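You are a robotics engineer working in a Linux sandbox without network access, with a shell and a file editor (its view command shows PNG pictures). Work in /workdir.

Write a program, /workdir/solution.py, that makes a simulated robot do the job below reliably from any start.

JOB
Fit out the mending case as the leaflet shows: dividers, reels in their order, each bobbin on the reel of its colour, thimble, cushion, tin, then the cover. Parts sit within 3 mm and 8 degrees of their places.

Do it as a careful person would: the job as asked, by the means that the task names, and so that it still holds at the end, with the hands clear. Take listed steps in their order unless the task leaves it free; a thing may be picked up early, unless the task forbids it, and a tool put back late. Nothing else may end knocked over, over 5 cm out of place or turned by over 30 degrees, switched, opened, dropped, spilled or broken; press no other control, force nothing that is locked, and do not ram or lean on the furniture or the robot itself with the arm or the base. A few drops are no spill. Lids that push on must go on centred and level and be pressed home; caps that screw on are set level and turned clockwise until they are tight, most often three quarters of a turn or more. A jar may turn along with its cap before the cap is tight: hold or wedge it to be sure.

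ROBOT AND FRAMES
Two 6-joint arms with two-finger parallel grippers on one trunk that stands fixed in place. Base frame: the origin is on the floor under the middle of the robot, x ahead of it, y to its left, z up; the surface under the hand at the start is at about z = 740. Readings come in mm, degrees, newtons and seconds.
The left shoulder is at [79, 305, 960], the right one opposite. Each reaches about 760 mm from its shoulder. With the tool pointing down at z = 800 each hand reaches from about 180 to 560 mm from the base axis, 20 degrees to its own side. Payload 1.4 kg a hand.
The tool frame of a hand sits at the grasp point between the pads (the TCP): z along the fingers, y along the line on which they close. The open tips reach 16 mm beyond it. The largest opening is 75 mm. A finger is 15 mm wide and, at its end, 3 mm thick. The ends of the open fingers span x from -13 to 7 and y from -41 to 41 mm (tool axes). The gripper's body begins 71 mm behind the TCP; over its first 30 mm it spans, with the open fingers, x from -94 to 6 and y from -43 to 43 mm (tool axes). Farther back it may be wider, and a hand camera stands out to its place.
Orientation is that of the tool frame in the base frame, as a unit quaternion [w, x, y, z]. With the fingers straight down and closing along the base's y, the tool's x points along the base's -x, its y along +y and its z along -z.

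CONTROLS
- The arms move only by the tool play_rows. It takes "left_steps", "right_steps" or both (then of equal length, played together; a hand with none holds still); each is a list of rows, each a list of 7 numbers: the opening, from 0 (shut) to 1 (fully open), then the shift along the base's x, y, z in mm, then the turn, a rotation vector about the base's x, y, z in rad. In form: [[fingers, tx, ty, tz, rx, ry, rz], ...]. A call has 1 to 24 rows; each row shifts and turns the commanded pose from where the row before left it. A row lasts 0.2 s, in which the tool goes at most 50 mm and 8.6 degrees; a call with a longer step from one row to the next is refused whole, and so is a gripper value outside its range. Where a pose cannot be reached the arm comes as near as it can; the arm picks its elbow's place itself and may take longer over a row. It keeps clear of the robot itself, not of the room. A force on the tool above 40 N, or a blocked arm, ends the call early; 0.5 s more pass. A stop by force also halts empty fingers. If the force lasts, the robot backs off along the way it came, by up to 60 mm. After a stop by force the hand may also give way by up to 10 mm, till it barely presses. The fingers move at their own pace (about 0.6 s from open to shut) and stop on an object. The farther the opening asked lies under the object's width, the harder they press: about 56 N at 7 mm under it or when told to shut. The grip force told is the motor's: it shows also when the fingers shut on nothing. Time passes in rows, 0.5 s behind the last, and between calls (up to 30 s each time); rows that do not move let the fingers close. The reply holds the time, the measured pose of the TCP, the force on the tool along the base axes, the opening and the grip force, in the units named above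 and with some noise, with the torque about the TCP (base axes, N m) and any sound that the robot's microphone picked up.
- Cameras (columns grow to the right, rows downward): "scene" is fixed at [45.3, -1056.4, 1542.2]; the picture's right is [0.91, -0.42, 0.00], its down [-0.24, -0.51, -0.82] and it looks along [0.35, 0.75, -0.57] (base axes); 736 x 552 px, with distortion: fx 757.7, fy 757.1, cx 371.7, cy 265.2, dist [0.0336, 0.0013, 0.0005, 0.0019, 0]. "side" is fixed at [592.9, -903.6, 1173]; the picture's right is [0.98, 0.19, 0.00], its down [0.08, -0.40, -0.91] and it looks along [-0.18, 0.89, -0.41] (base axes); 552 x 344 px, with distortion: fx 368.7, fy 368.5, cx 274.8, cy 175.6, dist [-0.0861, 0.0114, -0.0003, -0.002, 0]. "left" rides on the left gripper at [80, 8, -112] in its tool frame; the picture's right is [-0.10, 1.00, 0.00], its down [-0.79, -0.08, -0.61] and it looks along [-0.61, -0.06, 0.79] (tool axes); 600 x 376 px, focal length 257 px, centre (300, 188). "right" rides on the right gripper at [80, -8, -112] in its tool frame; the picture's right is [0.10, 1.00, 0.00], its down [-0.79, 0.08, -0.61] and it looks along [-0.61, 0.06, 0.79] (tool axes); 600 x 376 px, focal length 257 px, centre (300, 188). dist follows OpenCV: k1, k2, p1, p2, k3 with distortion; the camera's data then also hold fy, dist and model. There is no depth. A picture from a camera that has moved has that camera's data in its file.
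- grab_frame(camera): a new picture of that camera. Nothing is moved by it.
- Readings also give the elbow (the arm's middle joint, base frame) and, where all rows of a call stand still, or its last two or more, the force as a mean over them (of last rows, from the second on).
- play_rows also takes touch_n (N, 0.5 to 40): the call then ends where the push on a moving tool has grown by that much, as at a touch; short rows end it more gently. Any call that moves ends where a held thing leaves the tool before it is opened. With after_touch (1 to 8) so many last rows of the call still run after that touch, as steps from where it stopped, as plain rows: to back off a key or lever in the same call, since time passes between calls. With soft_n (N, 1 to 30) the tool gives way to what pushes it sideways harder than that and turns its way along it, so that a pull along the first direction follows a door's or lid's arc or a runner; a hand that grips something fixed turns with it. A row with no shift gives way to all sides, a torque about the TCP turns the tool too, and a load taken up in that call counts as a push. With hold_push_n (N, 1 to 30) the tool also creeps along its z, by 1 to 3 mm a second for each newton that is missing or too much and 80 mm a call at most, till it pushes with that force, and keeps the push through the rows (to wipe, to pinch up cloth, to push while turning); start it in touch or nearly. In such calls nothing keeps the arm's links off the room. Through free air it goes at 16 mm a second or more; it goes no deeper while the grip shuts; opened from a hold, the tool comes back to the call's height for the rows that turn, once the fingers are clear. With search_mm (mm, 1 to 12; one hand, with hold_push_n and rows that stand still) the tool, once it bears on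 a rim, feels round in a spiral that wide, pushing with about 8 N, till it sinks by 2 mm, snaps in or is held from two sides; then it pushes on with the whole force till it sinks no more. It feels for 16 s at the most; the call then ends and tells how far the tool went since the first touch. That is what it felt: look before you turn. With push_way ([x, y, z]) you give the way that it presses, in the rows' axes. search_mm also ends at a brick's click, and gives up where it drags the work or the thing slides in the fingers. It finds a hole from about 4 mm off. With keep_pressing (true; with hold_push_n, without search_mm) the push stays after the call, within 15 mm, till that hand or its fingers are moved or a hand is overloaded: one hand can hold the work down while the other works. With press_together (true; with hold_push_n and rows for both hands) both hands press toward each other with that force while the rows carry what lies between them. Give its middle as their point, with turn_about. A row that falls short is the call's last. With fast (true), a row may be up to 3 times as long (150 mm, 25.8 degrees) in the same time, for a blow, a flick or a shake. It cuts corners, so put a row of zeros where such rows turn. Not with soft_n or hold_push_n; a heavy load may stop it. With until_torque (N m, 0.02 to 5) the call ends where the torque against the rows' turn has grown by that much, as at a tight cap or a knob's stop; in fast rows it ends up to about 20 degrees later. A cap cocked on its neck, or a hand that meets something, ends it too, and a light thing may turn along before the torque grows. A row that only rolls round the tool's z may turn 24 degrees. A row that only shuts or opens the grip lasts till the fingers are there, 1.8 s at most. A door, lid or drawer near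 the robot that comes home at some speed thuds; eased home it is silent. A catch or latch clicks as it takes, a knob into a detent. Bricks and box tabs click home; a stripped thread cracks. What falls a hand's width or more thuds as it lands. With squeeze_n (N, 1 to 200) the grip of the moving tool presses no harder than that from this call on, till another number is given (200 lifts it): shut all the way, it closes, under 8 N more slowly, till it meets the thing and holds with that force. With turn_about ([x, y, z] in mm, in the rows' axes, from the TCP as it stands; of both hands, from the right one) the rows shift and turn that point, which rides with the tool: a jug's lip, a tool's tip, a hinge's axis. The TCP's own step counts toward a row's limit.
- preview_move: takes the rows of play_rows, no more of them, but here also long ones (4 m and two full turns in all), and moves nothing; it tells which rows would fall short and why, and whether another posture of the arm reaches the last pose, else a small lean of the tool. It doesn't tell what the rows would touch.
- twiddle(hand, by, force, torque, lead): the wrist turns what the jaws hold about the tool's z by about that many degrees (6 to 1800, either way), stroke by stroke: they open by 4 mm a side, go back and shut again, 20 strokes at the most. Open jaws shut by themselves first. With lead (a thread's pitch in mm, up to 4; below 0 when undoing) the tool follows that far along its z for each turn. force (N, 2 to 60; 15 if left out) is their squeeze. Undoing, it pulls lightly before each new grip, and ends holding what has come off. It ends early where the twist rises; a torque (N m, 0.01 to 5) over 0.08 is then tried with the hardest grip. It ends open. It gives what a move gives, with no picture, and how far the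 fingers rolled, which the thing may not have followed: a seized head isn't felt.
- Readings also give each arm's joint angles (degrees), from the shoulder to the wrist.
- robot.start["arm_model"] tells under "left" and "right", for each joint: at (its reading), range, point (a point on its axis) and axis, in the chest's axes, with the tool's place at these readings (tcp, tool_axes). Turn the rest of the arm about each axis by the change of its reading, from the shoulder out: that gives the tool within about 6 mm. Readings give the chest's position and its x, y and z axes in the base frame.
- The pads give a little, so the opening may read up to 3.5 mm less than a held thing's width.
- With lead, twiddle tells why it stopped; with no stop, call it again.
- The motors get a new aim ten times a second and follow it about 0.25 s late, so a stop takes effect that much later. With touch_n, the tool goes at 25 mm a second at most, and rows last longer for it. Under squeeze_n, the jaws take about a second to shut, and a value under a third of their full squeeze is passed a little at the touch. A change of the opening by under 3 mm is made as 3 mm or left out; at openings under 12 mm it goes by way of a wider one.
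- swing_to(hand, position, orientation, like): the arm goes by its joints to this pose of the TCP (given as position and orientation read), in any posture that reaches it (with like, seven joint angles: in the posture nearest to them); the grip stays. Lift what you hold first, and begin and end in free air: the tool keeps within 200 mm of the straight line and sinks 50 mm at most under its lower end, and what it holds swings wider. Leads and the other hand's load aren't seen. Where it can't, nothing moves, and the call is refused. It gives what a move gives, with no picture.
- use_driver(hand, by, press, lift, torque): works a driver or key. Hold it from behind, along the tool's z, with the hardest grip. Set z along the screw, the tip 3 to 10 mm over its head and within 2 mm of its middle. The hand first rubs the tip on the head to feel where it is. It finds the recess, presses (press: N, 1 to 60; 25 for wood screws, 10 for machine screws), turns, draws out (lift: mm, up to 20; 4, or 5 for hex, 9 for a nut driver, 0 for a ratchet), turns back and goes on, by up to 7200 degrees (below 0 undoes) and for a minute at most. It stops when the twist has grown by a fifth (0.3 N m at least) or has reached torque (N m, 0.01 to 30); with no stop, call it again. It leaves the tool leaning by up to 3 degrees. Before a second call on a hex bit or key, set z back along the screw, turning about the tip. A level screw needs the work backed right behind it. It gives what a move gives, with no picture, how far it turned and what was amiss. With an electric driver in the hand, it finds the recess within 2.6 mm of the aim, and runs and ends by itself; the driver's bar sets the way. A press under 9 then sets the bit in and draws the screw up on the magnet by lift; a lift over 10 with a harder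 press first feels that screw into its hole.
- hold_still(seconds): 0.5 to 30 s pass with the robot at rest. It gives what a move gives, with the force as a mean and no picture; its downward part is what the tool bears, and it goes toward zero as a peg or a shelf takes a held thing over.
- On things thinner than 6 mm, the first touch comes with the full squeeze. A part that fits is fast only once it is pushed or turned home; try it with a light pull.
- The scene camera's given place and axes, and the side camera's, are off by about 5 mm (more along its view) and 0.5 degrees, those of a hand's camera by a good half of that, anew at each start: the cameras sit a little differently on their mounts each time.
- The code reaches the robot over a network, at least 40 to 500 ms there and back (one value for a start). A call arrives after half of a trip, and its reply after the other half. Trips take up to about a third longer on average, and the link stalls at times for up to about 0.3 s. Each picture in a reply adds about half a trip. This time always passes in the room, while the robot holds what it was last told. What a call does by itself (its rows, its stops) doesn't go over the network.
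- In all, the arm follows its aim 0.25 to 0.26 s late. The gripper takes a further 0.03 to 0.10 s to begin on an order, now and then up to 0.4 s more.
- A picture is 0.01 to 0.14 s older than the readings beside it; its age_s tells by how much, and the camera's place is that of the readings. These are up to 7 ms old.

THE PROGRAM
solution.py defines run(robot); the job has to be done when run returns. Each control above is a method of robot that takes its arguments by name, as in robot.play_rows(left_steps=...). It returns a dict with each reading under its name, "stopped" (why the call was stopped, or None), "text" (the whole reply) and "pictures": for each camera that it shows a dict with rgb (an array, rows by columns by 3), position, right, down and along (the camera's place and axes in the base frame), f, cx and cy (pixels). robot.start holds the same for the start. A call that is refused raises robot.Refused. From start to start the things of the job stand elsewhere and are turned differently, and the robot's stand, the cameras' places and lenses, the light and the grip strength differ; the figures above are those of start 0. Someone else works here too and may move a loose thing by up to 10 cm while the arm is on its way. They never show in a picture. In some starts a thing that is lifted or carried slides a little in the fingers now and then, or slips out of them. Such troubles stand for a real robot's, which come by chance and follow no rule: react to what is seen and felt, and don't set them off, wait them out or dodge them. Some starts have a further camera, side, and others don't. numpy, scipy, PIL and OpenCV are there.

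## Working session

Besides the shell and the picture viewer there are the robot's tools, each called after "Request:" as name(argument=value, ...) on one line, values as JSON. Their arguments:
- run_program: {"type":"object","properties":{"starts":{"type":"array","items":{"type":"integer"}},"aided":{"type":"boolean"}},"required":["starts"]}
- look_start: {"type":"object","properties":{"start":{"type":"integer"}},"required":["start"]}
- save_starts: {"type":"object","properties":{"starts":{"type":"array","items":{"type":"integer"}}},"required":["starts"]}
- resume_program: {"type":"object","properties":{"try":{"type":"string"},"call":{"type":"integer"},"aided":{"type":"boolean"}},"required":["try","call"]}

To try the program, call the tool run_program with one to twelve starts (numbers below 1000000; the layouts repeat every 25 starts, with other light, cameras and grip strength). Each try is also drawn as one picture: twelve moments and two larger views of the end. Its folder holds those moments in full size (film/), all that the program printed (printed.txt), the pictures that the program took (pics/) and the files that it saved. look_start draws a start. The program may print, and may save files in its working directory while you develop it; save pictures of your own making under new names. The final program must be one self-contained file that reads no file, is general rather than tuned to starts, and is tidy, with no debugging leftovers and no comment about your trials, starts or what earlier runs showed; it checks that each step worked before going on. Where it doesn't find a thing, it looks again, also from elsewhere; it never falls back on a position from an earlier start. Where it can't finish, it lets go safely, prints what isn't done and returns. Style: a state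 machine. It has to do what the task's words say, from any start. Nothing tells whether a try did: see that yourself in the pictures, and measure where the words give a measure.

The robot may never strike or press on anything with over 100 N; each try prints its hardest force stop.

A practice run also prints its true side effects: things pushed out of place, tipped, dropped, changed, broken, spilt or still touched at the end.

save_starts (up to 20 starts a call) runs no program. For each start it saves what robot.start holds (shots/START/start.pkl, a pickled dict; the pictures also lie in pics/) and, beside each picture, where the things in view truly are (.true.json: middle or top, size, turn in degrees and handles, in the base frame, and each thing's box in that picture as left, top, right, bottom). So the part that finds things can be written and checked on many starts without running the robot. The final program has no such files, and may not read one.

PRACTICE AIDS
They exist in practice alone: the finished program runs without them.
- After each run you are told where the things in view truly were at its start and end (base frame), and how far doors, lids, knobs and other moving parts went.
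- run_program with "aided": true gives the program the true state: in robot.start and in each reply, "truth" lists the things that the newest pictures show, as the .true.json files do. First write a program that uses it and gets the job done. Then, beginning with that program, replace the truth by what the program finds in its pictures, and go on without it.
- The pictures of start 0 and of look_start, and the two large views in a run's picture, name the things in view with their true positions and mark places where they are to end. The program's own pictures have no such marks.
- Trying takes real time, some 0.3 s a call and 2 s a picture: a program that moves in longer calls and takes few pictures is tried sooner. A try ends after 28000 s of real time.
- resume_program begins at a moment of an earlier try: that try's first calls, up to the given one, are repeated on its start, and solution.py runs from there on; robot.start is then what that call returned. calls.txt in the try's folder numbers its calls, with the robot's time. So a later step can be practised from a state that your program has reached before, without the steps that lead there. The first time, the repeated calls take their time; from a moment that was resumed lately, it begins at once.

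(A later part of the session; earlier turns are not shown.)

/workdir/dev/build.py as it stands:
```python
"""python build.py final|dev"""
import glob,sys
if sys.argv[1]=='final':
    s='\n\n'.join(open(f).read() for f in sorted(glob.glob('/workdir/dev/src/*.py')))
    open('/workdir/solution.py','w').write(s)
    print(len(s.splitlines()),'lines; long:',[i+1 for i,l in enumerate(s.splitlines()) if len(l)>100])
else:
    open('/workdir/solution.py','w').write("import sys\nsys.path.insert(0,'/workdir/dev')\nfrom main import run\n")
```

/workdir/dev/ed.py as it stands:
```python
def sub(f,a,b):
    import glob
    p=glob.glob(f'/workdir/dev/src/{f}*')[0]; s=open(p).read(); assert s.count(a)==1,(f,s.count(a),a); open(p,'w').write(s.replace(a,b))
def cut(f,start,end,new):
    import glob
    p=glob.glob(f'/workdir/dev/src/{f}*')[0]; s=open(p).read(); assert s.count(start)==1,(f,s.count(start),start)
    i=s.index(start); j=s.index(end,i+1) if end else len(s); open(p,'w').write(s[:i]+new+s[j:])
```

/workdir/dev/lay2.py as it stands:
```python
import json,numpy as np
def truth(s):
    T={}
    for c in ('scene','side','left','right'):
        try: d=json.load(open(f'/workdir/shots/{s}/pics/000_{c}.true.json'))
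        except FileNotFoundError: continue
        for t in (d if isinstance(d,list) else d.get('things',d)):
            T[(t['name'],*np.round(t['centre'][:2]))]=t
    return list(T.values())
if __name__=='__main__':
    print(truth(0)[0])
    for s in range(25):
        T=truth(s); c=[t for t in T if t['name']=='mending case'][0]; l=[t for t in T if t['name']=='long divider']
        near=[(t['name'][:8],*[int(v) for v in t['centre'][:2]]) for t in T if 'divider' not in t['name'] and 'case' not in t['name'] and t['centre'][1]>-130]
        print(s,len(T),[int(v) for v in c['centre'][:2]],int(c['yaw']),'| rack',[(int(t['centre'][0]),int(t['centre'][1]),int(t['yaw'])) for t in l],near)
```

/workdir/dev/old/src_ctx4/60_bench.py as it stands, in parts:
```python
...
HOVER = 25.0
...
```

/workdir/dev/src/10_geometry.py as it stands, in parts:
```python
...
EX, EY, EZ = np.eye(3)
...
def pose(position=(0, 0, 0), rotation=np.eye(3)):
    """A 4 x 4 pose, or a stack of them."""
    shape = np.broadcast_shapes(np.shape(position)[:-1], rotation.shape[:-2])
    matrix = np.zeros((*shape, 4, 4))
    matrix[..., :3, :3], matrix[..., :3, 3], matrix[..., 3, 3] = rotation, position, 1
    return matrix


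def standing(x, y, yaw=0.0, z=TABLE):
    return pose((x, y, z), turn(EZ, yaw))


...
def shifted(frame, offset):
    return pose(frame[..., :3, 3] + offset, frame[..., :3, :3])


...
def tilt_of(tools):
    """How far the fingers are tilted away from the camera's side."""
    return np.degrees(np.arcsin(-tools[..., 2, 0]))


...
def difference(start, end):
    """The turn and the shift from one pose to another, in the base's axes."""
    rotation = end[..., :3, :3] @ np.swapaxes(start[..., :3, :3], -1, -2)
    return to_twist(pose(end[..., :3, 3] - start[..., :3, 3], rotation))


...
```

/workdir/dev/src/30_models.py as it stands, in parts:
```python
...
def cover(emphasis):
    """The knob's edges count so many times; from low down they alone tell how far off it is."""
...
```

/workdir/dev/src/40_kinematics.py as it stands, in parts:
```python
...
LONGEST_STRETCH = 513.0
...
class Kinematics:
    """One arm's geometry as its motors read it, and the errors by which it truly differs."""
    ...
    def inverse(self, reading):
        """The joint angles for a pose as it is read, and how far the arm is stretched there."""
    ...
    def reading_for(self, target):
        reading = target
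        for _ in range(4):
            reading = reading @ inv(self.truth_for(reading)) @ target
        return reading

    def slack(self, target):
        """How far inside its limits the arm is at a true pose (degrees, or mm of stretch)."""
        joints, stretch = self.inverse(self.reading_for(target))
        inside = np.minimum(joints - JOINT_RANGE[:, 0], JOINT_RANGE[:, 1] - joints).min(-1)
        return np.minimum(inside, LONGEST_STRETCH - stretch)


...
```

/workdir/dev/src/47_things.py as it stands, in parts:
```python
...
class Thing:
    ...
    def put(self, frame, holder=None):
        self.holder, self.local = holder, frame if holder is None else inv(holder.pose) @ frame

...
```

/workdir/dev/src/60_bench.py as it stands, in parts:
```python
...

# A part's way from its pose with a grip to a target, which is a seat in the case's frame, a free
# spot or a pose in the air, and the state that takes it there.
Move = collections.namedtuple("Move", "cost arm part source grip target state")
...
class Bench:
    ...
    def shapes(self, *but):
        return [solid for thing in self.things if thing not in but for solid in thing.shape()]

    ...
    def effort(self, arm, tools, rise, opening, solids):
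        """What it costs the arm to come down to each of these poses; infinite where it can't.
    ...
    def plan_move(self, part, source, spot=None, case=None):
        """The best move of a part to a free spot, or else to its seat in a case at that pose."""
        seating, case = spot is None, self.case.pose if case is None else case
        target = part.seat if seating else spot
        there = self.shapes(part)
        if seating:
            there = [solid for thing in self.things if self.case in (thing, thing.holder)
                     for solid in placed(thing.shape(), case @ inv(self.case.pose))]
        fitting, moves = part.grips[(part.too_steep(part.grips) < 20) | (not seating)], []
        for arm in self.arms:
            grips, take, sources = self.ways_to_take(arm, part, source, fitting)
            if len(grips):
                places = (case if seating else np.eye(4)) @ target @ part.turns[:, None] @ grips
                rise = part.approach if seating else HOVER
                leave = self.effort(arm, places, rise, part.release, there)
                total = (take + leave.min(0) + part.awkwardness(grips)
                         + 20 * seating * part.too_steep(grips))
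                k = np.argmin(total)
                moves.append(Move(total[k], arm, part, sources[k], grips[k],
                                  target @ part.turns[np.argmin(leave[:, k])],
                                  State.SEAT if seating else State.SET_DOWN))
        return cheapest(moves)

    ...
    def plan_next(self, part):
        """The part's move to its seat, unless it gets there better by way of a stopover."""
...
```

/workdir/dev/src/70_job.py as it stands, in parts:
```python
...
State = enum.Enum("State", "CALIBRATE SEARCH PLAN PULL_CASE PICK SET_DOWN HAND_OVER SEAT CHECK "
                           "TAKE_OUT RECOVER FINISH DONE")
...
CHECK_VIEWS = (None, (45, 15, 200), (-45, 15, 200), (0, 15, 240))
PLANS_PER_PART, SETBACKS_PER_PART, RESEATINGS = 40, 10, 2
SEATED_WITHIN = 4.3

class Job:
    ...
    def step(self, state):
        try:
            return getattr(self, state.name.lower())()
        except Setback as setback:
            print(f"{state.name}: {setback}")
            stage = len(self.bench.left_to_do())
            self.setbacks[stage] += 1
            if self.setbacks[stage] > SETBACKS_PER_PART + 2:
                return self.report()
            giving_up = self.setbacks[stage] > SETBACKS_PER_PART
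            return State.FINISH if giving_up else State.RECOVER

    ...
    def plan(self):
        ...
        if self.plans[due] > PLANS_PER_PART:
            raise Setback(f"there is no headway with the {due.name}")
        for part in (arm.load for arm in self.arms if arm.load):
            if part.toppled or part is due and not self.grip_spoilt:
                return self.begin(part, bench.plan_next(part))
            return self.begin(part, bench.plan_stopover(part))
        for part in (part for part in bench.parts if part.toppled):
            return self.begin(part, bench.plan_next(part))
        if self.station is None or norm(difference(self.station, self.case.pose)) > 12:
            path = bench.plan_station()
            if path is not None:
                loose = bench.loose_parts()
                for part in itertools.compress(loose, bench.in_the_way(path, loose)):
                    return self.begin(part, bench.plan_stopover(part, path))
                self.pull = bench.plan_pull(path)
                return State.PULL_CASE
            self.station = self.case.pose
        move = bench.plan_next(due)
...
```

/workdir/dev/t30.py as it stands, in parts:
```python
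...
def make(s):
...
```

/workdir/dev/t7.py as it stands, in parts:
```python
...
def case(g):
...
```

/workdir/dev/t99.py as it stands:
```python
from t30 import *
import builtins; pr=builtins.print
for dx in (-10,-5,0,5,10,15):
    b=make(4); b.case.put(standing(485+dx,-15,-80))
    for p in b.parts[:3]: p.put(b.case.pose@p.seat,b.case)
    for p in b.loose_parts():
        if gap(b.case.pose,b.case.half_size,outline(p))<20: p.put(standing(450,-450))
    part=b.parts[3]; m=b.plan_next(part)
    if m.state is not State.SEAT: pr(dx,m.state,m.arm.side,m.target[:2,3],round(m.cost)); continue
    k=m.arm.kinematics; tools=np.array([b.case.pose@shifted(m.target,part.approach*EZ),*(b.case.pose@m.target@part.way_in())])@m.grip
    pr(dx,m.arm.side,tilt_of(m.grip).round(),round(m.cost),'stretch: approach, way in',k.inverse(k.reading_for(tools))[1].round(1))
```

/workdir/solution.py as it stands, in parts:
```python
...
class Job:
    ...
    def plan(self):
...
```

View /workdir/v/a.png

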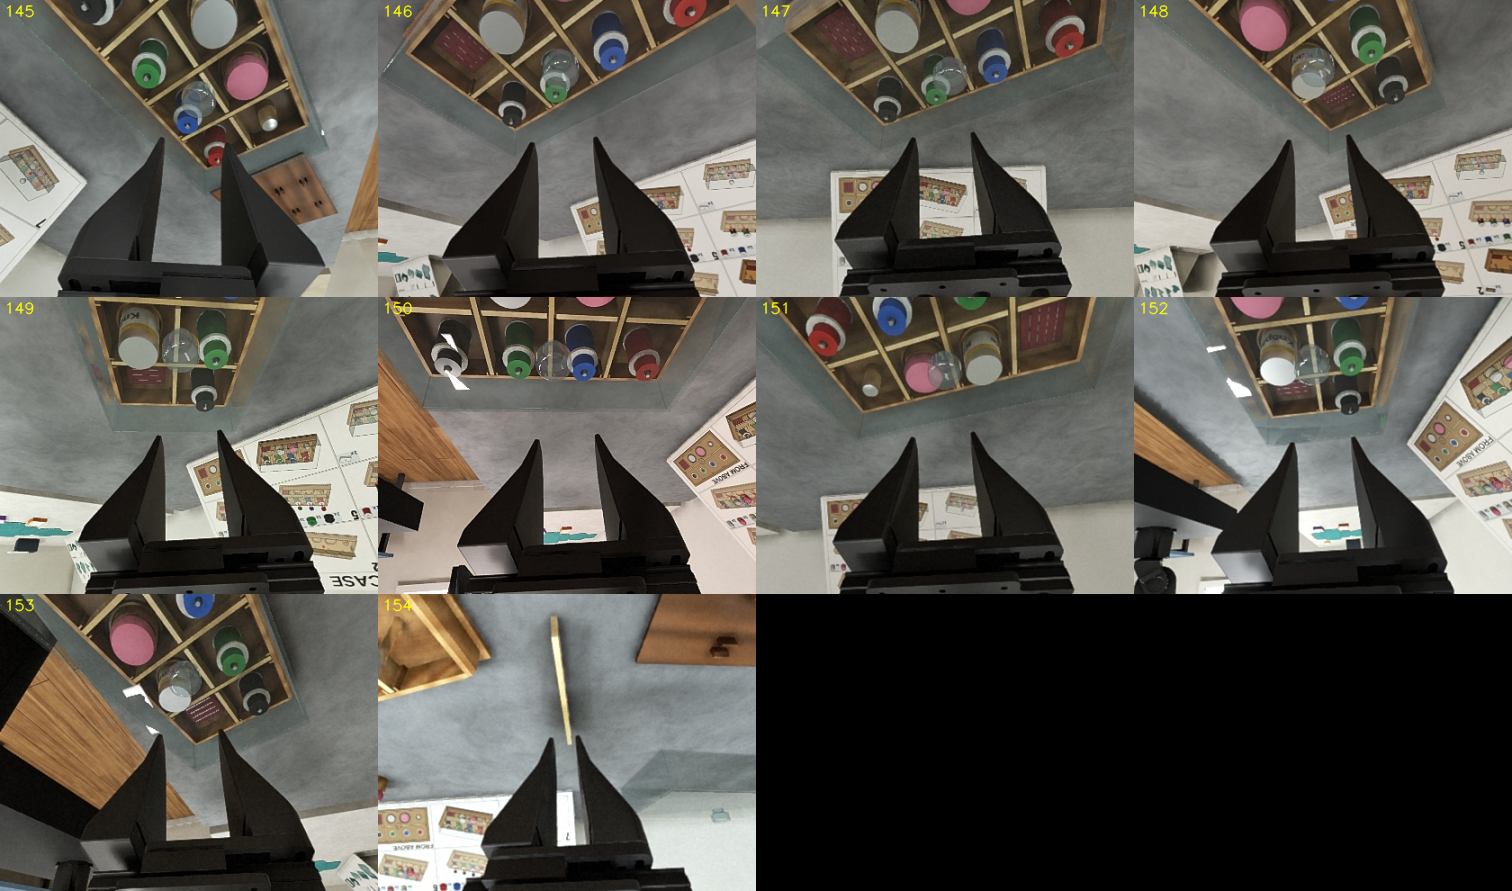

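```bash
cd /workdir/dev; cp -r src old/src_043; python - <<'E'
from ed import *
sub('40','''    def slack(self, target):
''','''    def spare_reach(self, target):
        return LONGEST_STRETCH - self.inverse(self.reading_for(target))[1]

    def slack(self, target):
''')
sub('60','''        there = self.shapes(part)
        if seating:
            there = [''','''        there, rise, way_in = self.shapes(part), HOVER, pose(8 * EZ)[None]
        if seating:
            rise, way_in = part.approach, np.array([pose(part.approach * EZ), part.way_in()[0]])
            there = [''')
sub('60','''                places = (case if seating else np.eye(4)) @ target @ part.turns[:, None] @ grips
                rise = part.approach if seating else HOVER
                leave = self.effort(arm, places, rise, part.release, there)
''','''                places = (case if seating else np.eye(4)) @ target @ part.turns[:, None]
                leave = self.effort(arm, places @ grips, rise, part.release, there)
                spare = arm.kinematics.spare_reach(places @ way_in[:, None, None] @ grips)
                leave[spare.min(0) < SPARE_REACH] = np.inf
''')
sub('60','''
# A part's way from its pose''','''SPARE_REACH = 7.0

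# A part's way from its pose''')
sub('70','''            self.setbacks[stage] += 1
''','''            self.setbacks[stage] += 1
            self.grip_spoilt |= state is State.SEAT and self.setbacks[stage] > 2
''')
E
sed -n 1,16p src/60_bench.py; python t99.py; cp t30.out t30.old; (python t30.py "range(0,13)" > /tmp/p1.out 2>&1 &); python t30.py "range(13,25)" > /tmp/p2.out 2>&1; sleep 25; cat /tmp/p1.out /tmp/p2.out > t30.out; python - <<'E'
import difflib
o={l.split()[0]:l.split()[2:] for l in open('/workdir/dev/t30.old')}; n={l.split()[0]:l.split()[2:] for l in open('/workdir/dev/t30.out')}
print(len(o),len(n))
for k in n:
    for tag,a,b,c,d in difflib.SequenceMatcher(None,o[k],n[k],autojunk=False).get_opcodes():
        if tag!='equal': print(k,' '.join(o[k][a:b]),'=>',' '.join(n[k][c:d]))
E
```

```text
# ---------------------------------------------------------------- the bench, and plans on it

ROBOT = [Solid.box((-200, 168), (-435, 435), (785, 852)),
         *(Solid.round(55, (850, 1000), (60, y)) for y in (-300, 300))]
TABLE_TOP = Solid.box((150, 1100), (-800, 800), (TABLE - 100, TABLE))
TOUCHED_TABLE = TABLE_TOP.at(pose(-2.5 * EZ))
UNSEEN_THINGS = Solid.box((150, 1100), (-800, 800), (TABLE - 100, TABLE + 90))
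UNSEEN_LEAFLET = Solid.box((0, 400), (-700, 700), (0, 400)).at(pose((575, 0, TABLE), turn(EY, 30)))
SPARE_REACH = 7.0

# A part's way from its pose with a grip to a target, which is a seat in the case's frame, a free
# spot or a pose in the air, and the state that takes it there.
Move = collections.namedtuple("Move", "cost arm part source grip target state")
# The case's way over the table, with the hand on one of its walls.
Pull = collections.namedtuple("Pull", "cost arm grip path")

-10 left 30.0 74 stretch: approach, way in [490.7 497.6 495.7 497.3 488.6 485.3]
-5 left 30.0 74 stretch: approach, way in [493.8 500.8 498.9 500.5 491.7 488.5]
0 left 30.0 75 stretch: approach, way in [496.9 504.  502.1 503.7 494.9 491.6]
5 State.SET_DOWN left [480. 180.] 1106
10 State.SET_DOWN left [480. 180.] 1110
15 State.SET_DOWN left [480. 180.] 1113
25 23
0 r [123. -31.] => l [ 92. -67.]
0 10.] => 50.]
0 -40.] 10/10 ldi:l15/54 s1:l30/79 s2:l15/62 s3:l10/61 rre:r20/23 => 0.] 11/11 ldi:l15/52 s1:l25/71 s2:l10/62 s3:l10/62 rre:r25/26
0 gre:r25/25 bre:r15/18 rbo:r20/61 => gre:r25/26 bre:r15/19 rbo:r25/64
0 gbo:r15/57 => gbo:r15/58
0 tth:r25/28 ccu:r15/40 => tth:l25/27 ccu:r20/42
0 ~cco:l35/108 cco:l25/32 => ~cco:l35/106 cco:l20/30
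4 ~cco:l65/144 => ~cco:l65/143
5 clear blue reel r15 clear black bobbin r20 PULL r [-82. -67.] t45 [ 60. -40. -160.] -> [420. -80.] 18/18 ldi:l15/47 s1:l10/61 s2:l15/61 s3:l30/74 rre:r15/20 bre:r15/20 gre:r15/21 ~bre:l15/63 bre:r15/22 ~rbo:l40/139 rbo:l15/58 bbo:l15/59 => ldi:l10/54 s1:l10/60 s2:l10/59 s3:l10/58 ~rre:r15/66 rre:l25/25 bre:l15/21 gre:r15/16 bre:l15/22 ~rbo:l40/153 rbo:l20/62 bbo:l15/57
5 bbo:r15/58 tth:l10/13 ccu:r20/40 tti:r15/22 ~cco:l45/110 cco:l20/31 => bbo:r20/62 tth:l10/14 ccu:r30/48 tti:r15/21 ~cco:l45/102 cco:l20/24
14 ccu:r30/70 => ~ccu:r30/92 ccu:r20/43
17 ~cco:l79/181 cco:r20/25 => ~cco:l70/336 cco:l35/248
```

```bash
cd /workdir/dev; sleep 20; python - <<'E'
from ed import *
sub('60','''SPARE_REACH = 7.0
''','')
sub('60','''        there, rise, way_in = self.shapes(part), HOVER, pose(8 * EZ)[None]
        if seating:
            rise, way_in = part.approach, np.array([pose(part.approach * EZ), part.way_in()[0]])
''','''        there, rise, way_in, margin = self.shapes(part), HOVER, pose(8 * EZ)[None], 2
        if seating:
            rise, margin = part.approach, 7
            way_in = np.array([pose(rise * EZ), part.way_in()[0]])
''')
sub('60','''                leave[spare.min(0) < SPARE_REACH] = np.inf
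''','''                leave[spare.min(0) < margin] = np.inf
''')
sub('70','''        if self.station is None or norm(difference(self.station, self.case.pose)) > 12:
''','''        review = self.station is None or self.plans[due] % PLANS_PER_REVIEW == 0
        if review or norm(difference(self.station, self.case.pose)) > 12:
''')
sub('70','''PLANS_PER_PART, SETBACKS_PER_PART, RESEATINGS = 40, 10, 2
''','''PLANS_PER_PART, PLANS_PER_REVIEW, SETBACKS_PER_PART, RESEATINGS = 40, 4, 10, 2
''')
E
cat > cmp30.py <<'E'
import difflib
o={l.split()[0]:l.split()[2:] for l in open('/workdir/dev/t30.old')}; n={l.split()[0]:l.split()[2:] for l in open('/workdir/dev/t30.out')}
print(len(o),len(n))
for k in n:
    for tag,a,b,c,d in difflib.SequenceMatcher(None,o[k],n[k],autojunk=False).get_opcodes():
        if tag!='equal' and k not in('0','5'): print(k,' '.join(o[k][a:b]),'=>',' '.join(n[k][c:d]))
E
python t30.py "range(0,12)" > /tmp/p1.out 2>&1 & python t30.py "range(12,25)" > /tmp/p2.out 2>&1; wait; cat /tmp/p1.out /tmp/p2.out > t30.out; python cmp30.py; grep -c SETBACK t30.out; grep "^17 " t30.out
```

```text
25 25
14 ccu:r30/70 => ~ccu:r30/92 ccu:r20/43
17 ~cco:l79/181 cco:r20/25 => ~cco:l70/336 cco:l35/248
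0
17 26 clear red reel r15 clear red bobbin r15 clear green bobbin l20 clear tin r15 PULL l [123.  41.] t45 [   0. -212.   13.] -> [480. -20.] 19/19 ldi:l30/59 s1:l30/53 s2:l15/50 s3:l15/49 rre:r15/20 bre:r15/19 gre:r15/19 bre:r25/24 rbo:r15/57 bbo:r30/89 gbo:l15/57 bbo:r20/64 tth:r15/14 ~ccu:r35/92 ccu:r20/41 tti:r20/24 ~cco:l70/336 cco:l35/248
```

```bash
cd /workdir/dev; cat > t100.py <<'E'
from t30 import *
import builtins; pr=builtins.print
real=Kinematics.spare_reach
for cx,cy,cyaw in ((480,-20,82),(501,-21,95),(490,-10,82)):
  for new in (0,1):
    Kinematics.spare_reach=real if new else (lambda s,t:real(s,t)+99)
    b=make(17); b.case.put(standing(cx,cy,cyaw))
    for p in b.parts[:-1]: p.put(b.case.pose@p.seat,b.case)
    out=[]
    for _ in range(4):
        m=b.plan_next(b.cover); k=m.arm.kinematics
        if m.state is State.SEAT:
            out.append(f'SEAT {m.arm.side} t{tilt_of(m.grip):.0f} c{m.cost:.0f} spare {real(k,b.case.pose@shifted(m.target,b.cover.approach*EZ)@m.grip):.1f}'); break
        out.append(f'{m.arm.side} t{tilt_of(m.grip):.0f} c{m.cost:.0f} to {m.target[:2,3]} spare {real(k,shifted(m.target,8*EZ)@m.grip):.1f} take {real(k,m.source@m.grip):.1f}'); b.cover.put(m.target)
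    pr(cx,new,out,flush=True)
E
python t100.py; grep -h "STATE PICK cover" ../runs/03*_start{42,67}/log.txt | cut -c1-140
```

```text
480 0 ['left t79 c181 to [ 580. -260.] spare 0.6 take 12.7', 'SEAT right t20 c25 spare 31.3']
480 1 ['left t70 c336 to [680. 220.] spare 125.5 take 10.3', 'SEAT left t35 c248 spare 38.3']
501 0 ['left t70 c429 to [700. 240.] spare 107.4 take 10.3', 'SEAT left t40 c341 spare 12.4']
501 1 ['left t70 c429 to [700. 240.] spare 107.4 take 10.3', 'SEAT left t40 c341 spare 12.4']
490 0 ['left t79 c162 to [ 580. -260.] spare 0.6 take 12.7', 'SEAT right t20 c25 spare 18.6']
490 1 ['left t76 c134 to [ 580. -240.] spare 4.4 take 16.6', 'SEAT right t20 c24 spare 20.2']
779 STATE PICK cover left tilt 76 cost 520 from [809. 286.] yaw -108 to [700. 160.] yaw -105 seat False t=1170 cpu=43
803 STATE PICK cover left tilt 45 cost 425 from [699. 160.] yaw -105 to [0. 0.] yaw 180 seat True t=1212 cpu=46
791 STATE PICK cover left tilt 76 cost 512 from [801. 291.] yaw -105 to [700. 160.] yaw -105 seat False t=815 cpu=56
817 STATE PICK cover left tilt 45 cost 430 from [702. 163.] yaw -105 to [0. 0.] yaw 180 seat True t=846 cpu=59
```

```bash
cd /workdir/dev; python build.py final; cd ..; diff dev/old/solution_043.py solution.py; cp solution.py dev/old/solution_046.py
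```

```text
2203 lines; long: []
655a656,658
>     def spare_reach(self, target):
>         return LONGEST_STRETCH - self.inverse(self.reading_for(target))[1]
> 
1593c1596
<         there = self.shapes(part)
---
>         there, rise, way_in, margin = self.shapes(part), HOVER, pose(8 * EZ)[None], 2
1594a1598,1599
>             rise, margin = part.approach, 7
>             way_in = np.array([pose(rise * EZ), part.way_in()[0]])
1601,1603c1606,1609
<                 places = (case if seating else np.eye(4)) @ target @ part.turns[:, None] @ grips
<                 rise = part.approach if seating else HOVER
<                 leave = self.effort(arm, places, rise, part.release, there)
---
>                 places = (case if seating else np.eye(4)) @ target @ part.turns[:, None]
>                 leave = self.effort(arm, places @ grips, rise, part.release, there)
>                 spare = arm.kinematics.spare_reach(places @ way_in[:, None, None] @ grips)
>                 leave[spare.min(0) < margin] = np.inf
1793c1799
< PLANS_PER_PART, SETBACKS_PER_PART, RESEATINGS = 40, 10, 2
---
> PLANS_PER_PART, PLANS_PER_REVIEW, SETBACKS_PER_PART, RESEATINGS = 40, 4, 10, 2
1822a1829
>             self.grip_spoilt |= state is State.SEAT and self.setbacks[stage] > 2
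1896c1903,1904
<         if self.station is None or norm(difference(self.station, self.case.pose)) > 12:
---
>         review = self.station is None or self.plans[due] % PLANS_PER_REVIEW == 0
>         if review or norm(difference(self.station, self.case.pose)) > 12:
```

Request:
run_program(starts=[154,179,204,167,173,155])

```text
start 154: the program ran to its end; ended at 1272 s after 983 calls; force stops 2, the hardest at 40 N; side effects: none; picture: runs/046_start154/film.png
truly, at the start (base frame, mm): mending case middle [665.0, 64.0, 771.0], turned -33.0 degrees; long divider middle [551.0, 340.0, 758.0], turned -98.0 degrees; short divider middle [432.0, 358.0, 758.0], turned -98.0 degrees; short divider middle [472.0, 352.0, 758.0], turned -98.0 degrees; short divider middle [511.0, 346.0, 758.0], turned -98.0 degrees; red cotton reel middle [631.0, -191.0, 759.0], turned -146.0 degrees; red bobbin middle [534.0, -256.0, 746.0], turned -163.0 degrees; blue cotton reel middle [592.0, -301.0, 759.0], turned 93.0 degrees; blue bobbin middle [428.0, -140.0, 746.0], turned 64.0 degrees; green cotton reel middle [453.0, -288.0, 759.0], turned -54.0 degrees; green bobbin middle [699.0, -290.0, 746.0], turned -166.0 degrees; black cotton reel middle [470.0, -38.0, 759.0], turned -165.0 degrees; black bobbin middle [450.0, 102.0, 746.0], turned 116.0 degrees; thimble middle [620.0, -136.0, 751.0], turned -146.0 degrees; pin cushion middle [730.0, -137.0, 760.0], turned -78.0 degrees; button tin middle [507.0, -140.0, 763.0], turned 4.0 degrees
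truly, at the end (base frame, mm): mending case middle [477.0, 61.0, 771.0], turned -77.0 degrees; long divider middle [477.0, 60.0, 760.0], turned 103.0 degrees; short divider middle [491.0, 2.0, 760.0], turned -167.0 degrees; short divider middle [477.0, 61.0, 760.0], turned -167.0 degrees; short divider middle [463.0, 119.0, 760.0], turned -167.0 degrees; red cotton reel middle [489.0, 156.0, 767.0], turned -133.0 degrees; red bobbin middle [489.0, 155.0, 792.0], turned -148.0 degrees; blue cotton reel middle [502.0, 97.0, 767.0], turned 151.0 degrees; blue bobbin middle [503.0, 97.0, 792.0], turned 77.0 degrees; green cotton reel middle [516.0, 39.0, 767.0], turned 19.0 degrees; green bobbin middle [517.0, 39.0, 792.0], turned -122.0 degrees; black cotton reel middle [529.0, -20.0, 767.0], turned -123.0 degrees; black bobbin middle [530.0, -20.0, 792.0], turned 115.0 degrees; thimble middle [425.0, 141.0, 772.0], turned -101.0 degrees; pin cushion middle [438.0, 83.0, 768.0], turned -19.0 degrees; button tin middle [452.0, 24.0, 771.0], turned 62.0 degrees
in place: long divider
in place: short divider 1
in place: short divider 2
in place: short divider 3
in place: red reel
in place: blue reel
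in place: green reel
in place: black reel
in place: red bobbin
in place: blue bobbin
in place: green bobbin
in place: black bobbin
in place: thimble
in place: cushion
in place: tin
PICK: the cover has been moved
PICK: the left hand was stopped: stopped in row 4 (left hand): the force on the tool passed its limit at 40 N (the readings are from after the stop); the commanded pose is now the measured one
RECOVER: the left hand was stopped: stopped in row 3 (left hand): the force on the tool passed its limit at 40 N (the readings are from after the stop); the commanded pose is now the measured one
in place: cover
the case is fitted out

start 179: the program ran to its end; ended at 1149 s after 1041 calls; force stops 1, the hardest at 40 N; side effects: none; picture: runs/046_start179/film.png
truly, at the start (base frame, mm): mending case middle [665.0, 64.0, 771.0], turned -33.0 degrees; long divider middle [551.0, 340.0, 758.0], turned -98.0 degrees; short divider middle [432.0, 358.0, 758.0], turned -98.0 degrees; short divider middle [472.0, 352.0, 758.0], turned -98.0 degrees; short divider middle [511.0, 346.0, 758.0], turned -98.0 degrees; red cotton reel middle [631.0, -191.0, 759.0], turned -146.0 degrees; red bobbin middle [534.0, -256.0, 746.0], turned -163.0 degrees; blue cotton reel middle [592.0, -301.0, 759.0], turned 93.0 degrees; blue bobbin middle [428.0, -140.0, 746.0], turned 64.0 degrees; green cotton reel middle [453.0, -288.0, 759.0], turned -54.0 degrees; green bobbin middle [699.0, -290.0, 746.0], turned -166.0 degrees; black cotton reel middle [470.0, -38.0, 759.0], turned -165.0 degrees; black bobbin middle [450.0, 102.0, 746.0], turned 116.0 degrees; thimble middle [620.0, -136.0, 751.0], turned -146.0 degrees; pin cushion middle [730.0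, -137.0, 760.0], turned -78.0 degrees; button tin middle [507.0, -140.0, 763.0], turned 4.0 degrees
truly, at the end (base frame, mm): mending case middle [481.0, -20.0, 771.0], turned -78.0 degrees; long divider middle [482.0, -20.0, 760.0], turned 101.0 degrees; short divider middle [494.0, -79.0, 760.0], turned -169.0 degrees; short divider middle [482.0, -21.0, 760.0], turned -168.0 degrees; short divider middle [470.0, 39.0, 760.0], turned -169.0 degrees; red cotton reel middle [496.0, 74.0, 767.0], turned -89.0 degrees; red bobbin middle [496.0, 75.0, 792.0], turned -121.0 degrees; blue cotton reel middle [508.0, 15.0, 767.0], turned 164.0 degrees; blue bobbin middle [508.0, 16.0, 792.0], turned 77.0 degrees; green cotton reel middle [520.0, -43.0, 767.0], turned 17.0 degrees; green bobbin middle [520.0, -43.0, 792.0], turned -138.0 degrees; black cotton reel middle [532.0, -102.0, 767.0], turned -154.0 degrees; black bobbin middle [532.0, -102.0, 792.0], turned 98.0 degrees; thimble middle [431.0, 61.0, 772.0], turned -148.0 degrees; pin cushion middle [443.0, 3.0, 768.0], turned -21.0 degrees; button tin middle [455.0, -57.0, 771.0], turned 1.0 degrees
PICK: the thimble is not where it was
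in place: long divider
in place: short divider 1
in place: short divider 2
in place: short divider 3
in place: red reel
in place: blue reel
in place: green reel
in place: black reel
in place: red bobbin
in place: blue bobbin
in place: green bobbin
in place: black bobbin
in place: thimble
in place: cushion
in place: tin
PICK: the left hand was stopped: stopped in row 1 (left hand): the force on the tool passed its limit at 40 N (the readings are from after the stop); the commanded pose is now the measured one
in place: cover
the case is fitted out

start 204: the program ran to its end; ended at 1533 s after 1002 calls; force stops 0; side effects: none; picture: runs/046_start204/film.png
truly, at the start (base frame, mm): mending case middle [665.0, 64.0, 771.0], turned -33.0 degrees; long divider middle [551.0, 340.0, 758.0], turned -98.0 degrees; short divider middle [432.0, 358.0, 758.0], turned -98.0 degrees; short divider middle [472.0, 352.0, 758.0], turned -98.0 degrees; short divider middle [511.0, 346.0, 758.0], turned -98.0 degrees; red cotton reel middle [631.0, -191.0, 759.0], turned -146.0 degrees; red bobbin middle [534.0, -256.0, 746.0], turned -163.0 degrees; blue cotton reel middle [592.0, -301.0, 759.0], turned 93.0 degrees; blue bobbin middle [428.0, -140.0, 746.0], turned 64.0 degrees; green cotton reel middle [453.0, -288.0, 759.0], turned -54.0 degrees; green bobbin middle [699.0, -290.0, 746.0], turned -166.0 degrees; black cotton reel middle [470.0, -38.0, 759.0], turned -165.0 degrees; black bobbin middle [450.0, 102.0, 746.0], turned 116.0 degrees; thimble middle [620.0, -136.0, 751.0], turned -146.0 degrees; pin cushion middle [730.0, -137.0, 760.0], turned -78.0 degrees; button tin middle [507.0, -140.0, 763.0], turned 4.0 degrees
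truly, at the end (base frame, mm): mending case middle [481.0, 48.0, 771.0], turned -77.0 degrees; long divider middle [481.0, 48.0, 760.0], turned 103.0 degrees; short divider middle [495.0, -11.0, 760.0], turned -167.0 degrees; short divider middle [481.0, 48.0, 760.0], turned -167.0 degrees; short divider middle [467.0, 107.0, 760.0], turned -167.0 degrees; red cotton reel middle [493.0, 143.0, 767.0], turned -149.0 degrees; red bobbin middle [493.0, 144.0, 792.0], turned -120.0 degrees; blue cotton reel middle [506.0, 84.0, 767.0], turned 150.0 degrees; blue bobbin middle [507.0, 85.0, 792.0], turned 77.0 degrees; green cotton reel middle [520.0, 26.0, 767.0], turned 19.0 degrees; green bobbin middle [520.0, 26.0, 792.0], turned -121.0 degrees; black cotton reel middle [533.0, -33.0, 767.0], turned -124.0 degrees; black bobbin middle [533.0, -33.0, 792.0], turned 114.0 degrees; thimble middle [428.0, 128.0, 772.0], turned -104.0 degrees; pin cushion middle [443.0, 70.0, 768.0], turned -21.0 degrees; button tin middle [455.0, 11.0, 771.0], turned 62.0 degrees
in place: long divider
in place: short divider 1
in place: short divider 2
in place: short divider 3
PICK: the red reel is not where it was
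in place: red reel
in place: blue reel
in place: green reel
in place: black reel
in place: red bobbin
in place: blue bobbin
in place: green bobbin
PICK: the black bobbin is not where it was
in place: black bobbin
in place: thimble
in place: cushion
in place: tin
PICK: the left hand does not reach that far
PICK: the left hand does not reach that far
in place: cover
the case is fitted out

start 167: the program ran to its end; ended at 1058 s after 812 calls; force stops 0; side effects: none; picture: runs/046_start167/film.png
truly, at the start (base frame, mm): mending case middle [692.0, -33.0, 771.0], turned 82.0 degrees; long divider middle [596.0, 308.0, 758.0], turned -122.0 degrees; short divider middle [494.0, 372.0, 758.0], turned -122.0 degrees; short divider middle [528.0, 350.0, 758.0], turned -122.0 degrees; short divider middle [562.0, 329.0, 758.0], turned -122.0 degrees; red cotton reel middle [549.0, -159.0, 759.0], turned 61.0 degrees; red bobbin middle [488.0, -133.0, 746.0], turned -124.0 degrees; blue cotton reel middle [525.0, -491.0, 759.0], turned -52.0 degrees; blue bobbin middle [669.0, -225.0, 746.0], turned -110.0 degrees; green cotton reel middle [428.0, -192.0, 759.0], turned -108.0 degrees; green bobbin middle [544.0, 34.0, 746.0], turned 78.0 degrees; black cotton reel middle [496.0, -215.0, 759.0], turned -19.0 degrees; black bobbin middle [506.0, -372.0, 746.0], turned -22.0 degrees; thimble middle [590.0, -331.0, 751.0], turned 110.0 degrees; pin cushion middle [674.0, -394.0, 760.0], turned -159.0 degrees; button tin middle [473.0, -78.0, 763.0], turned -155.0 degrees
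truly, at the end (base frame, mm): mending case middle [491.0, 0.0, 771.0], turned 85.0 degrees; long divider middle [492.0, 0.0, 760.0], turned 85.0 degrees; short divider middle [497.0, 60.0, 760.0], turned 175.0 degrees; short divider middle [492.0, 0.0, 760.0], turned 175.0 degrees; short divider middle [487.0, -60.0, 760.0], turned 175.0 degrees; red cotton reel middle [451.0, -87.0, 767.0], turned 101.0 degrees; red bobbin middle [452.0, -87.0, 792.0], turned -115.0 degrees; blue cotton reel middle [456.0, -27.0, 767.0], turned 33.0 degrees; blue bobbin middle [457.0, -27.0, 792.0], turned -71.0 degrees; green cotton reel middle [461.0, 33.0, 767.0], turned -69.0 degrees; green bobbin middle [461.0, 33.0, 792.0], turned 68.0 degrees; black cotton reel middle [466.0, 93.0, 767.0], turned 20.0 degrees; black bobbin middle [467.0, 93.0, 792.0], turned 18.0 degrees; thimble middle [518.0, -92.0, 772.0], turned 135.0 degrees; pin cushion middle [523.0, -33.0, 768.0], turned -60.0 degrees; button tin middle [528.0, 27.0, 771.0], turned -132.0 degrees
in place: long divider
in place: short divider 1
in place: short divider 2
in place: short divider 3
in place: red reel
in place: blue reel
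in place: green reel
in place: black reel
in place: red bobbin
in place: blue bobbin
in place: green bobbin
in place: black bobbin
in place: thimble
in place: cushion
in place: tin
in place: cover
the case is fitted out

start 173: the program ran to its end; ended at 1061 s after 878 calls; force stops 0; side effects: none; picture: runs/046_start173/film.png
truly, at the start (base frame, mm): mending case middle [501.0, 99.0, 771.0], turned -4.0 degrees; long divider middle [473.0, 396.0, 758.0], turned -93.0 degrees; short divider middle [353.0, 402.0, 758.0], turned -93.0 degrees; short divider middle [393.0, 400.0, 758.0], turned -93.0 degrees; short divider middle [433.0, 398.0, 758.0], turned -93.0 degrees; red cotton reel middle [451.0, -462.0, 759.0], turned 104.0 degrees; red bobbin middle [326.0, -181.0, 746.0], turned -54.0 degrees; blue cotton reel middle [684.0, -126.0, 759.0], turned 14.0 degrees; blue bobbin middle [384.0, -183.0, 746.0], turned -68.0 degrees; green cotton reel middle [486.0, -268.0, 759.0], turned -121.0 degrees; green bobbin middle [711.0, 42.0, 746.0], turned 141.0 degrees; black cotton reel middle [488.0, -63.0, 759.0], turned -95.0 degrees; black bobbin middle [600.0, -212.0, 746.0], turned -160.0 degrees; thimble middle [561.0, -250.0, 751.0], turned -94.0 degrees; pin cushion middle [545.0, -125.0, 760.0], turned -57.0 degrees; button tin middle [318.0, -307.0, 763.0], turned 158.0 degrees
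truly, at the end (base frame, mm): mending case middle [425.0, -29.0, 771.0], turned -2.0 degrees; long divider middle [425.0, -29.0, 760.0], turned 178.0 degrees; short divider middle [485.0, -32.0, 760.0], turned 88.0 degrees; short divider middle [425.0, -29.0, 760.0], turned 88.0 degrees; short divider middle [365.0, -26.0, 760.0], turned 88.0 degrees; red cotton reel middle [337.0, 8.0, 767.0], turned 160.0 degrees; red bobbin middle [337.0, 9.0, 792.0], turned -43.0 degrees; blue cotton reel middle [397.0, 6.0, 767.0], turned 21.0 degrees; blue bobbin middle [397.0, 6.0, 792.0], turned -42.0 degrees; green cotton reel middle [457.0, 3.0, 767.0], turned -95.0 degrees; green bobbin middle [457.0, 3.0, 792.0], turned 131.0 degrees; black cotton reel middle [517.0, 1.0, 767.0], turned -128.0 degrees; black bobbin middle [517.0, 1.0, 792.0], turned -148.0 degrees; thimble middle [334.0, -57.0, 772.0], turned -52.0 degrees; pin cushion middle [395.0, -61.0, 768.0], turned -46.0 degrees; button tin middle [454.0, -63.0, 771.0], turned -177.0 degrees
in place: long divider
in place: short divider 1
in place: short divider 2
in place: short divider 3
in place: red reel
in place: blue reel
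in place: green reel
in place: black reel
in place: red bobbin
in place: blue bobbin
PICK: the green bobbin is not where it was
in place: green bobbin
in place: black bobbin
in place: thimble
in place: cushion
in place: tin
in place: cover
the case is fitted out

start 155: the program ran to its end; ended at 1146 s after 1028 calls; force stops 0; side effects: none; picture: runs/046_start155/film.png
truly, at the start (base frame, mm): mending case middle [571.0, 159.0, 771.0], turned -177.0 degrees; long divider middle [473.0, 406.0, 758.0], turned -100.0 degrees; short divider middle [355.0, 428.0, 758.0], turned -100.0 degrees; short divider middle [394.0, 421.0, 758.0], turned -100.0 degrees; short divider middle [434.0, 413.0, 758.0], turned -100.0 degrees; red cotton reel middle [560.0, -190.0, 759.0], turned -5.0 degrees; red bobbin middle [641.0, 19.0, 746.0], turned 60.0 degrees; blue cotton reel middle [442.0, 23.0, 759.0], turned -12.0 degrees; blue bobbin middle [392.0, 91.0, 746.0], turned 102.0 degrees; green cotton reel middle [572.0, -305.0, 759.0], turned -54.0 degrees; green bobbin middle [392.0, -333.0, 746.0], turned -149.0 degrees; black cotton reel middle [392.0, 176.0, 759.0], turned 138.0 degrees; black bobbin middle [529.0, -22.0, 746.0], turned -84.0 degrees; thimble middle [347.0, 227.0, 751.0], turned 128.0 degrees; pin cushion middle [573.0, -103.0, 760.0], turned 110.0 degrees; button tin middle [383.0, -270.0, 763.0], turned 65.0 degrees
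truly, at the end (base frame, mm): mending case middle [431.0, -83.0, 771.0], turned -102.0 degrees; long divider middle [431.0, -83.0, 760.0], turned 78.0 degrees; short divider middle [420.0, -142.0, 760.0], turned 168.0 degrees; short divider middle [432.0, -83.0, 760.0], turned 168.0 degrees; short divider middle [444.0, -24.0, 760.0], turned 169.0 degrees; red cotton reel middle [482.0, -2.0, 767.0], turned 30.0 degrees; red bobbin middle [482.0, -1.0, 792.0], turned 35.0 degrees; blue cotton reel middle [469.0, -61.0, 767.0], turned 8.0 degrees; blue bobbin middle [470.0, -61.0, 792.0], turned 85.0 degrees; green cotton reel middle [458.0, -119.0, 767.0], turned -6.0 degrees; green bobbin middle [458.0, -119.0, 792.0], turned -129.0 degrees; black cotton reel middle [446.0, -178.0, 767.0], turned 97.0 degrees; black bobbin middle [445.0, -178.0, 792.0], turned -109.0 degrees; thimble middle [418.0, 11.0, 772.0], turned 103.0 degrees; pin cushion middle [406.0, -46.0, 768.0], turned 145.0 degrees; button tin middle [393.0, -106.0, 771.0], turned 114.0 degrees
CALIBRATE: the right hand saw too little of the case
in place: long divider
in place: short divider 1
in place: short divider 2
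in place: short divider 3
in place: red reel
in place: blue reel
in place: green reel
in place: black reel
in place: red bobbin
in place: blue bobbin
in place: green bobbin
SEAT: the black bobbin does not go in
in place: black bobbin
in place: thimble
in place: cushion
in place: tin
in place: cover
the case is fitted out
```

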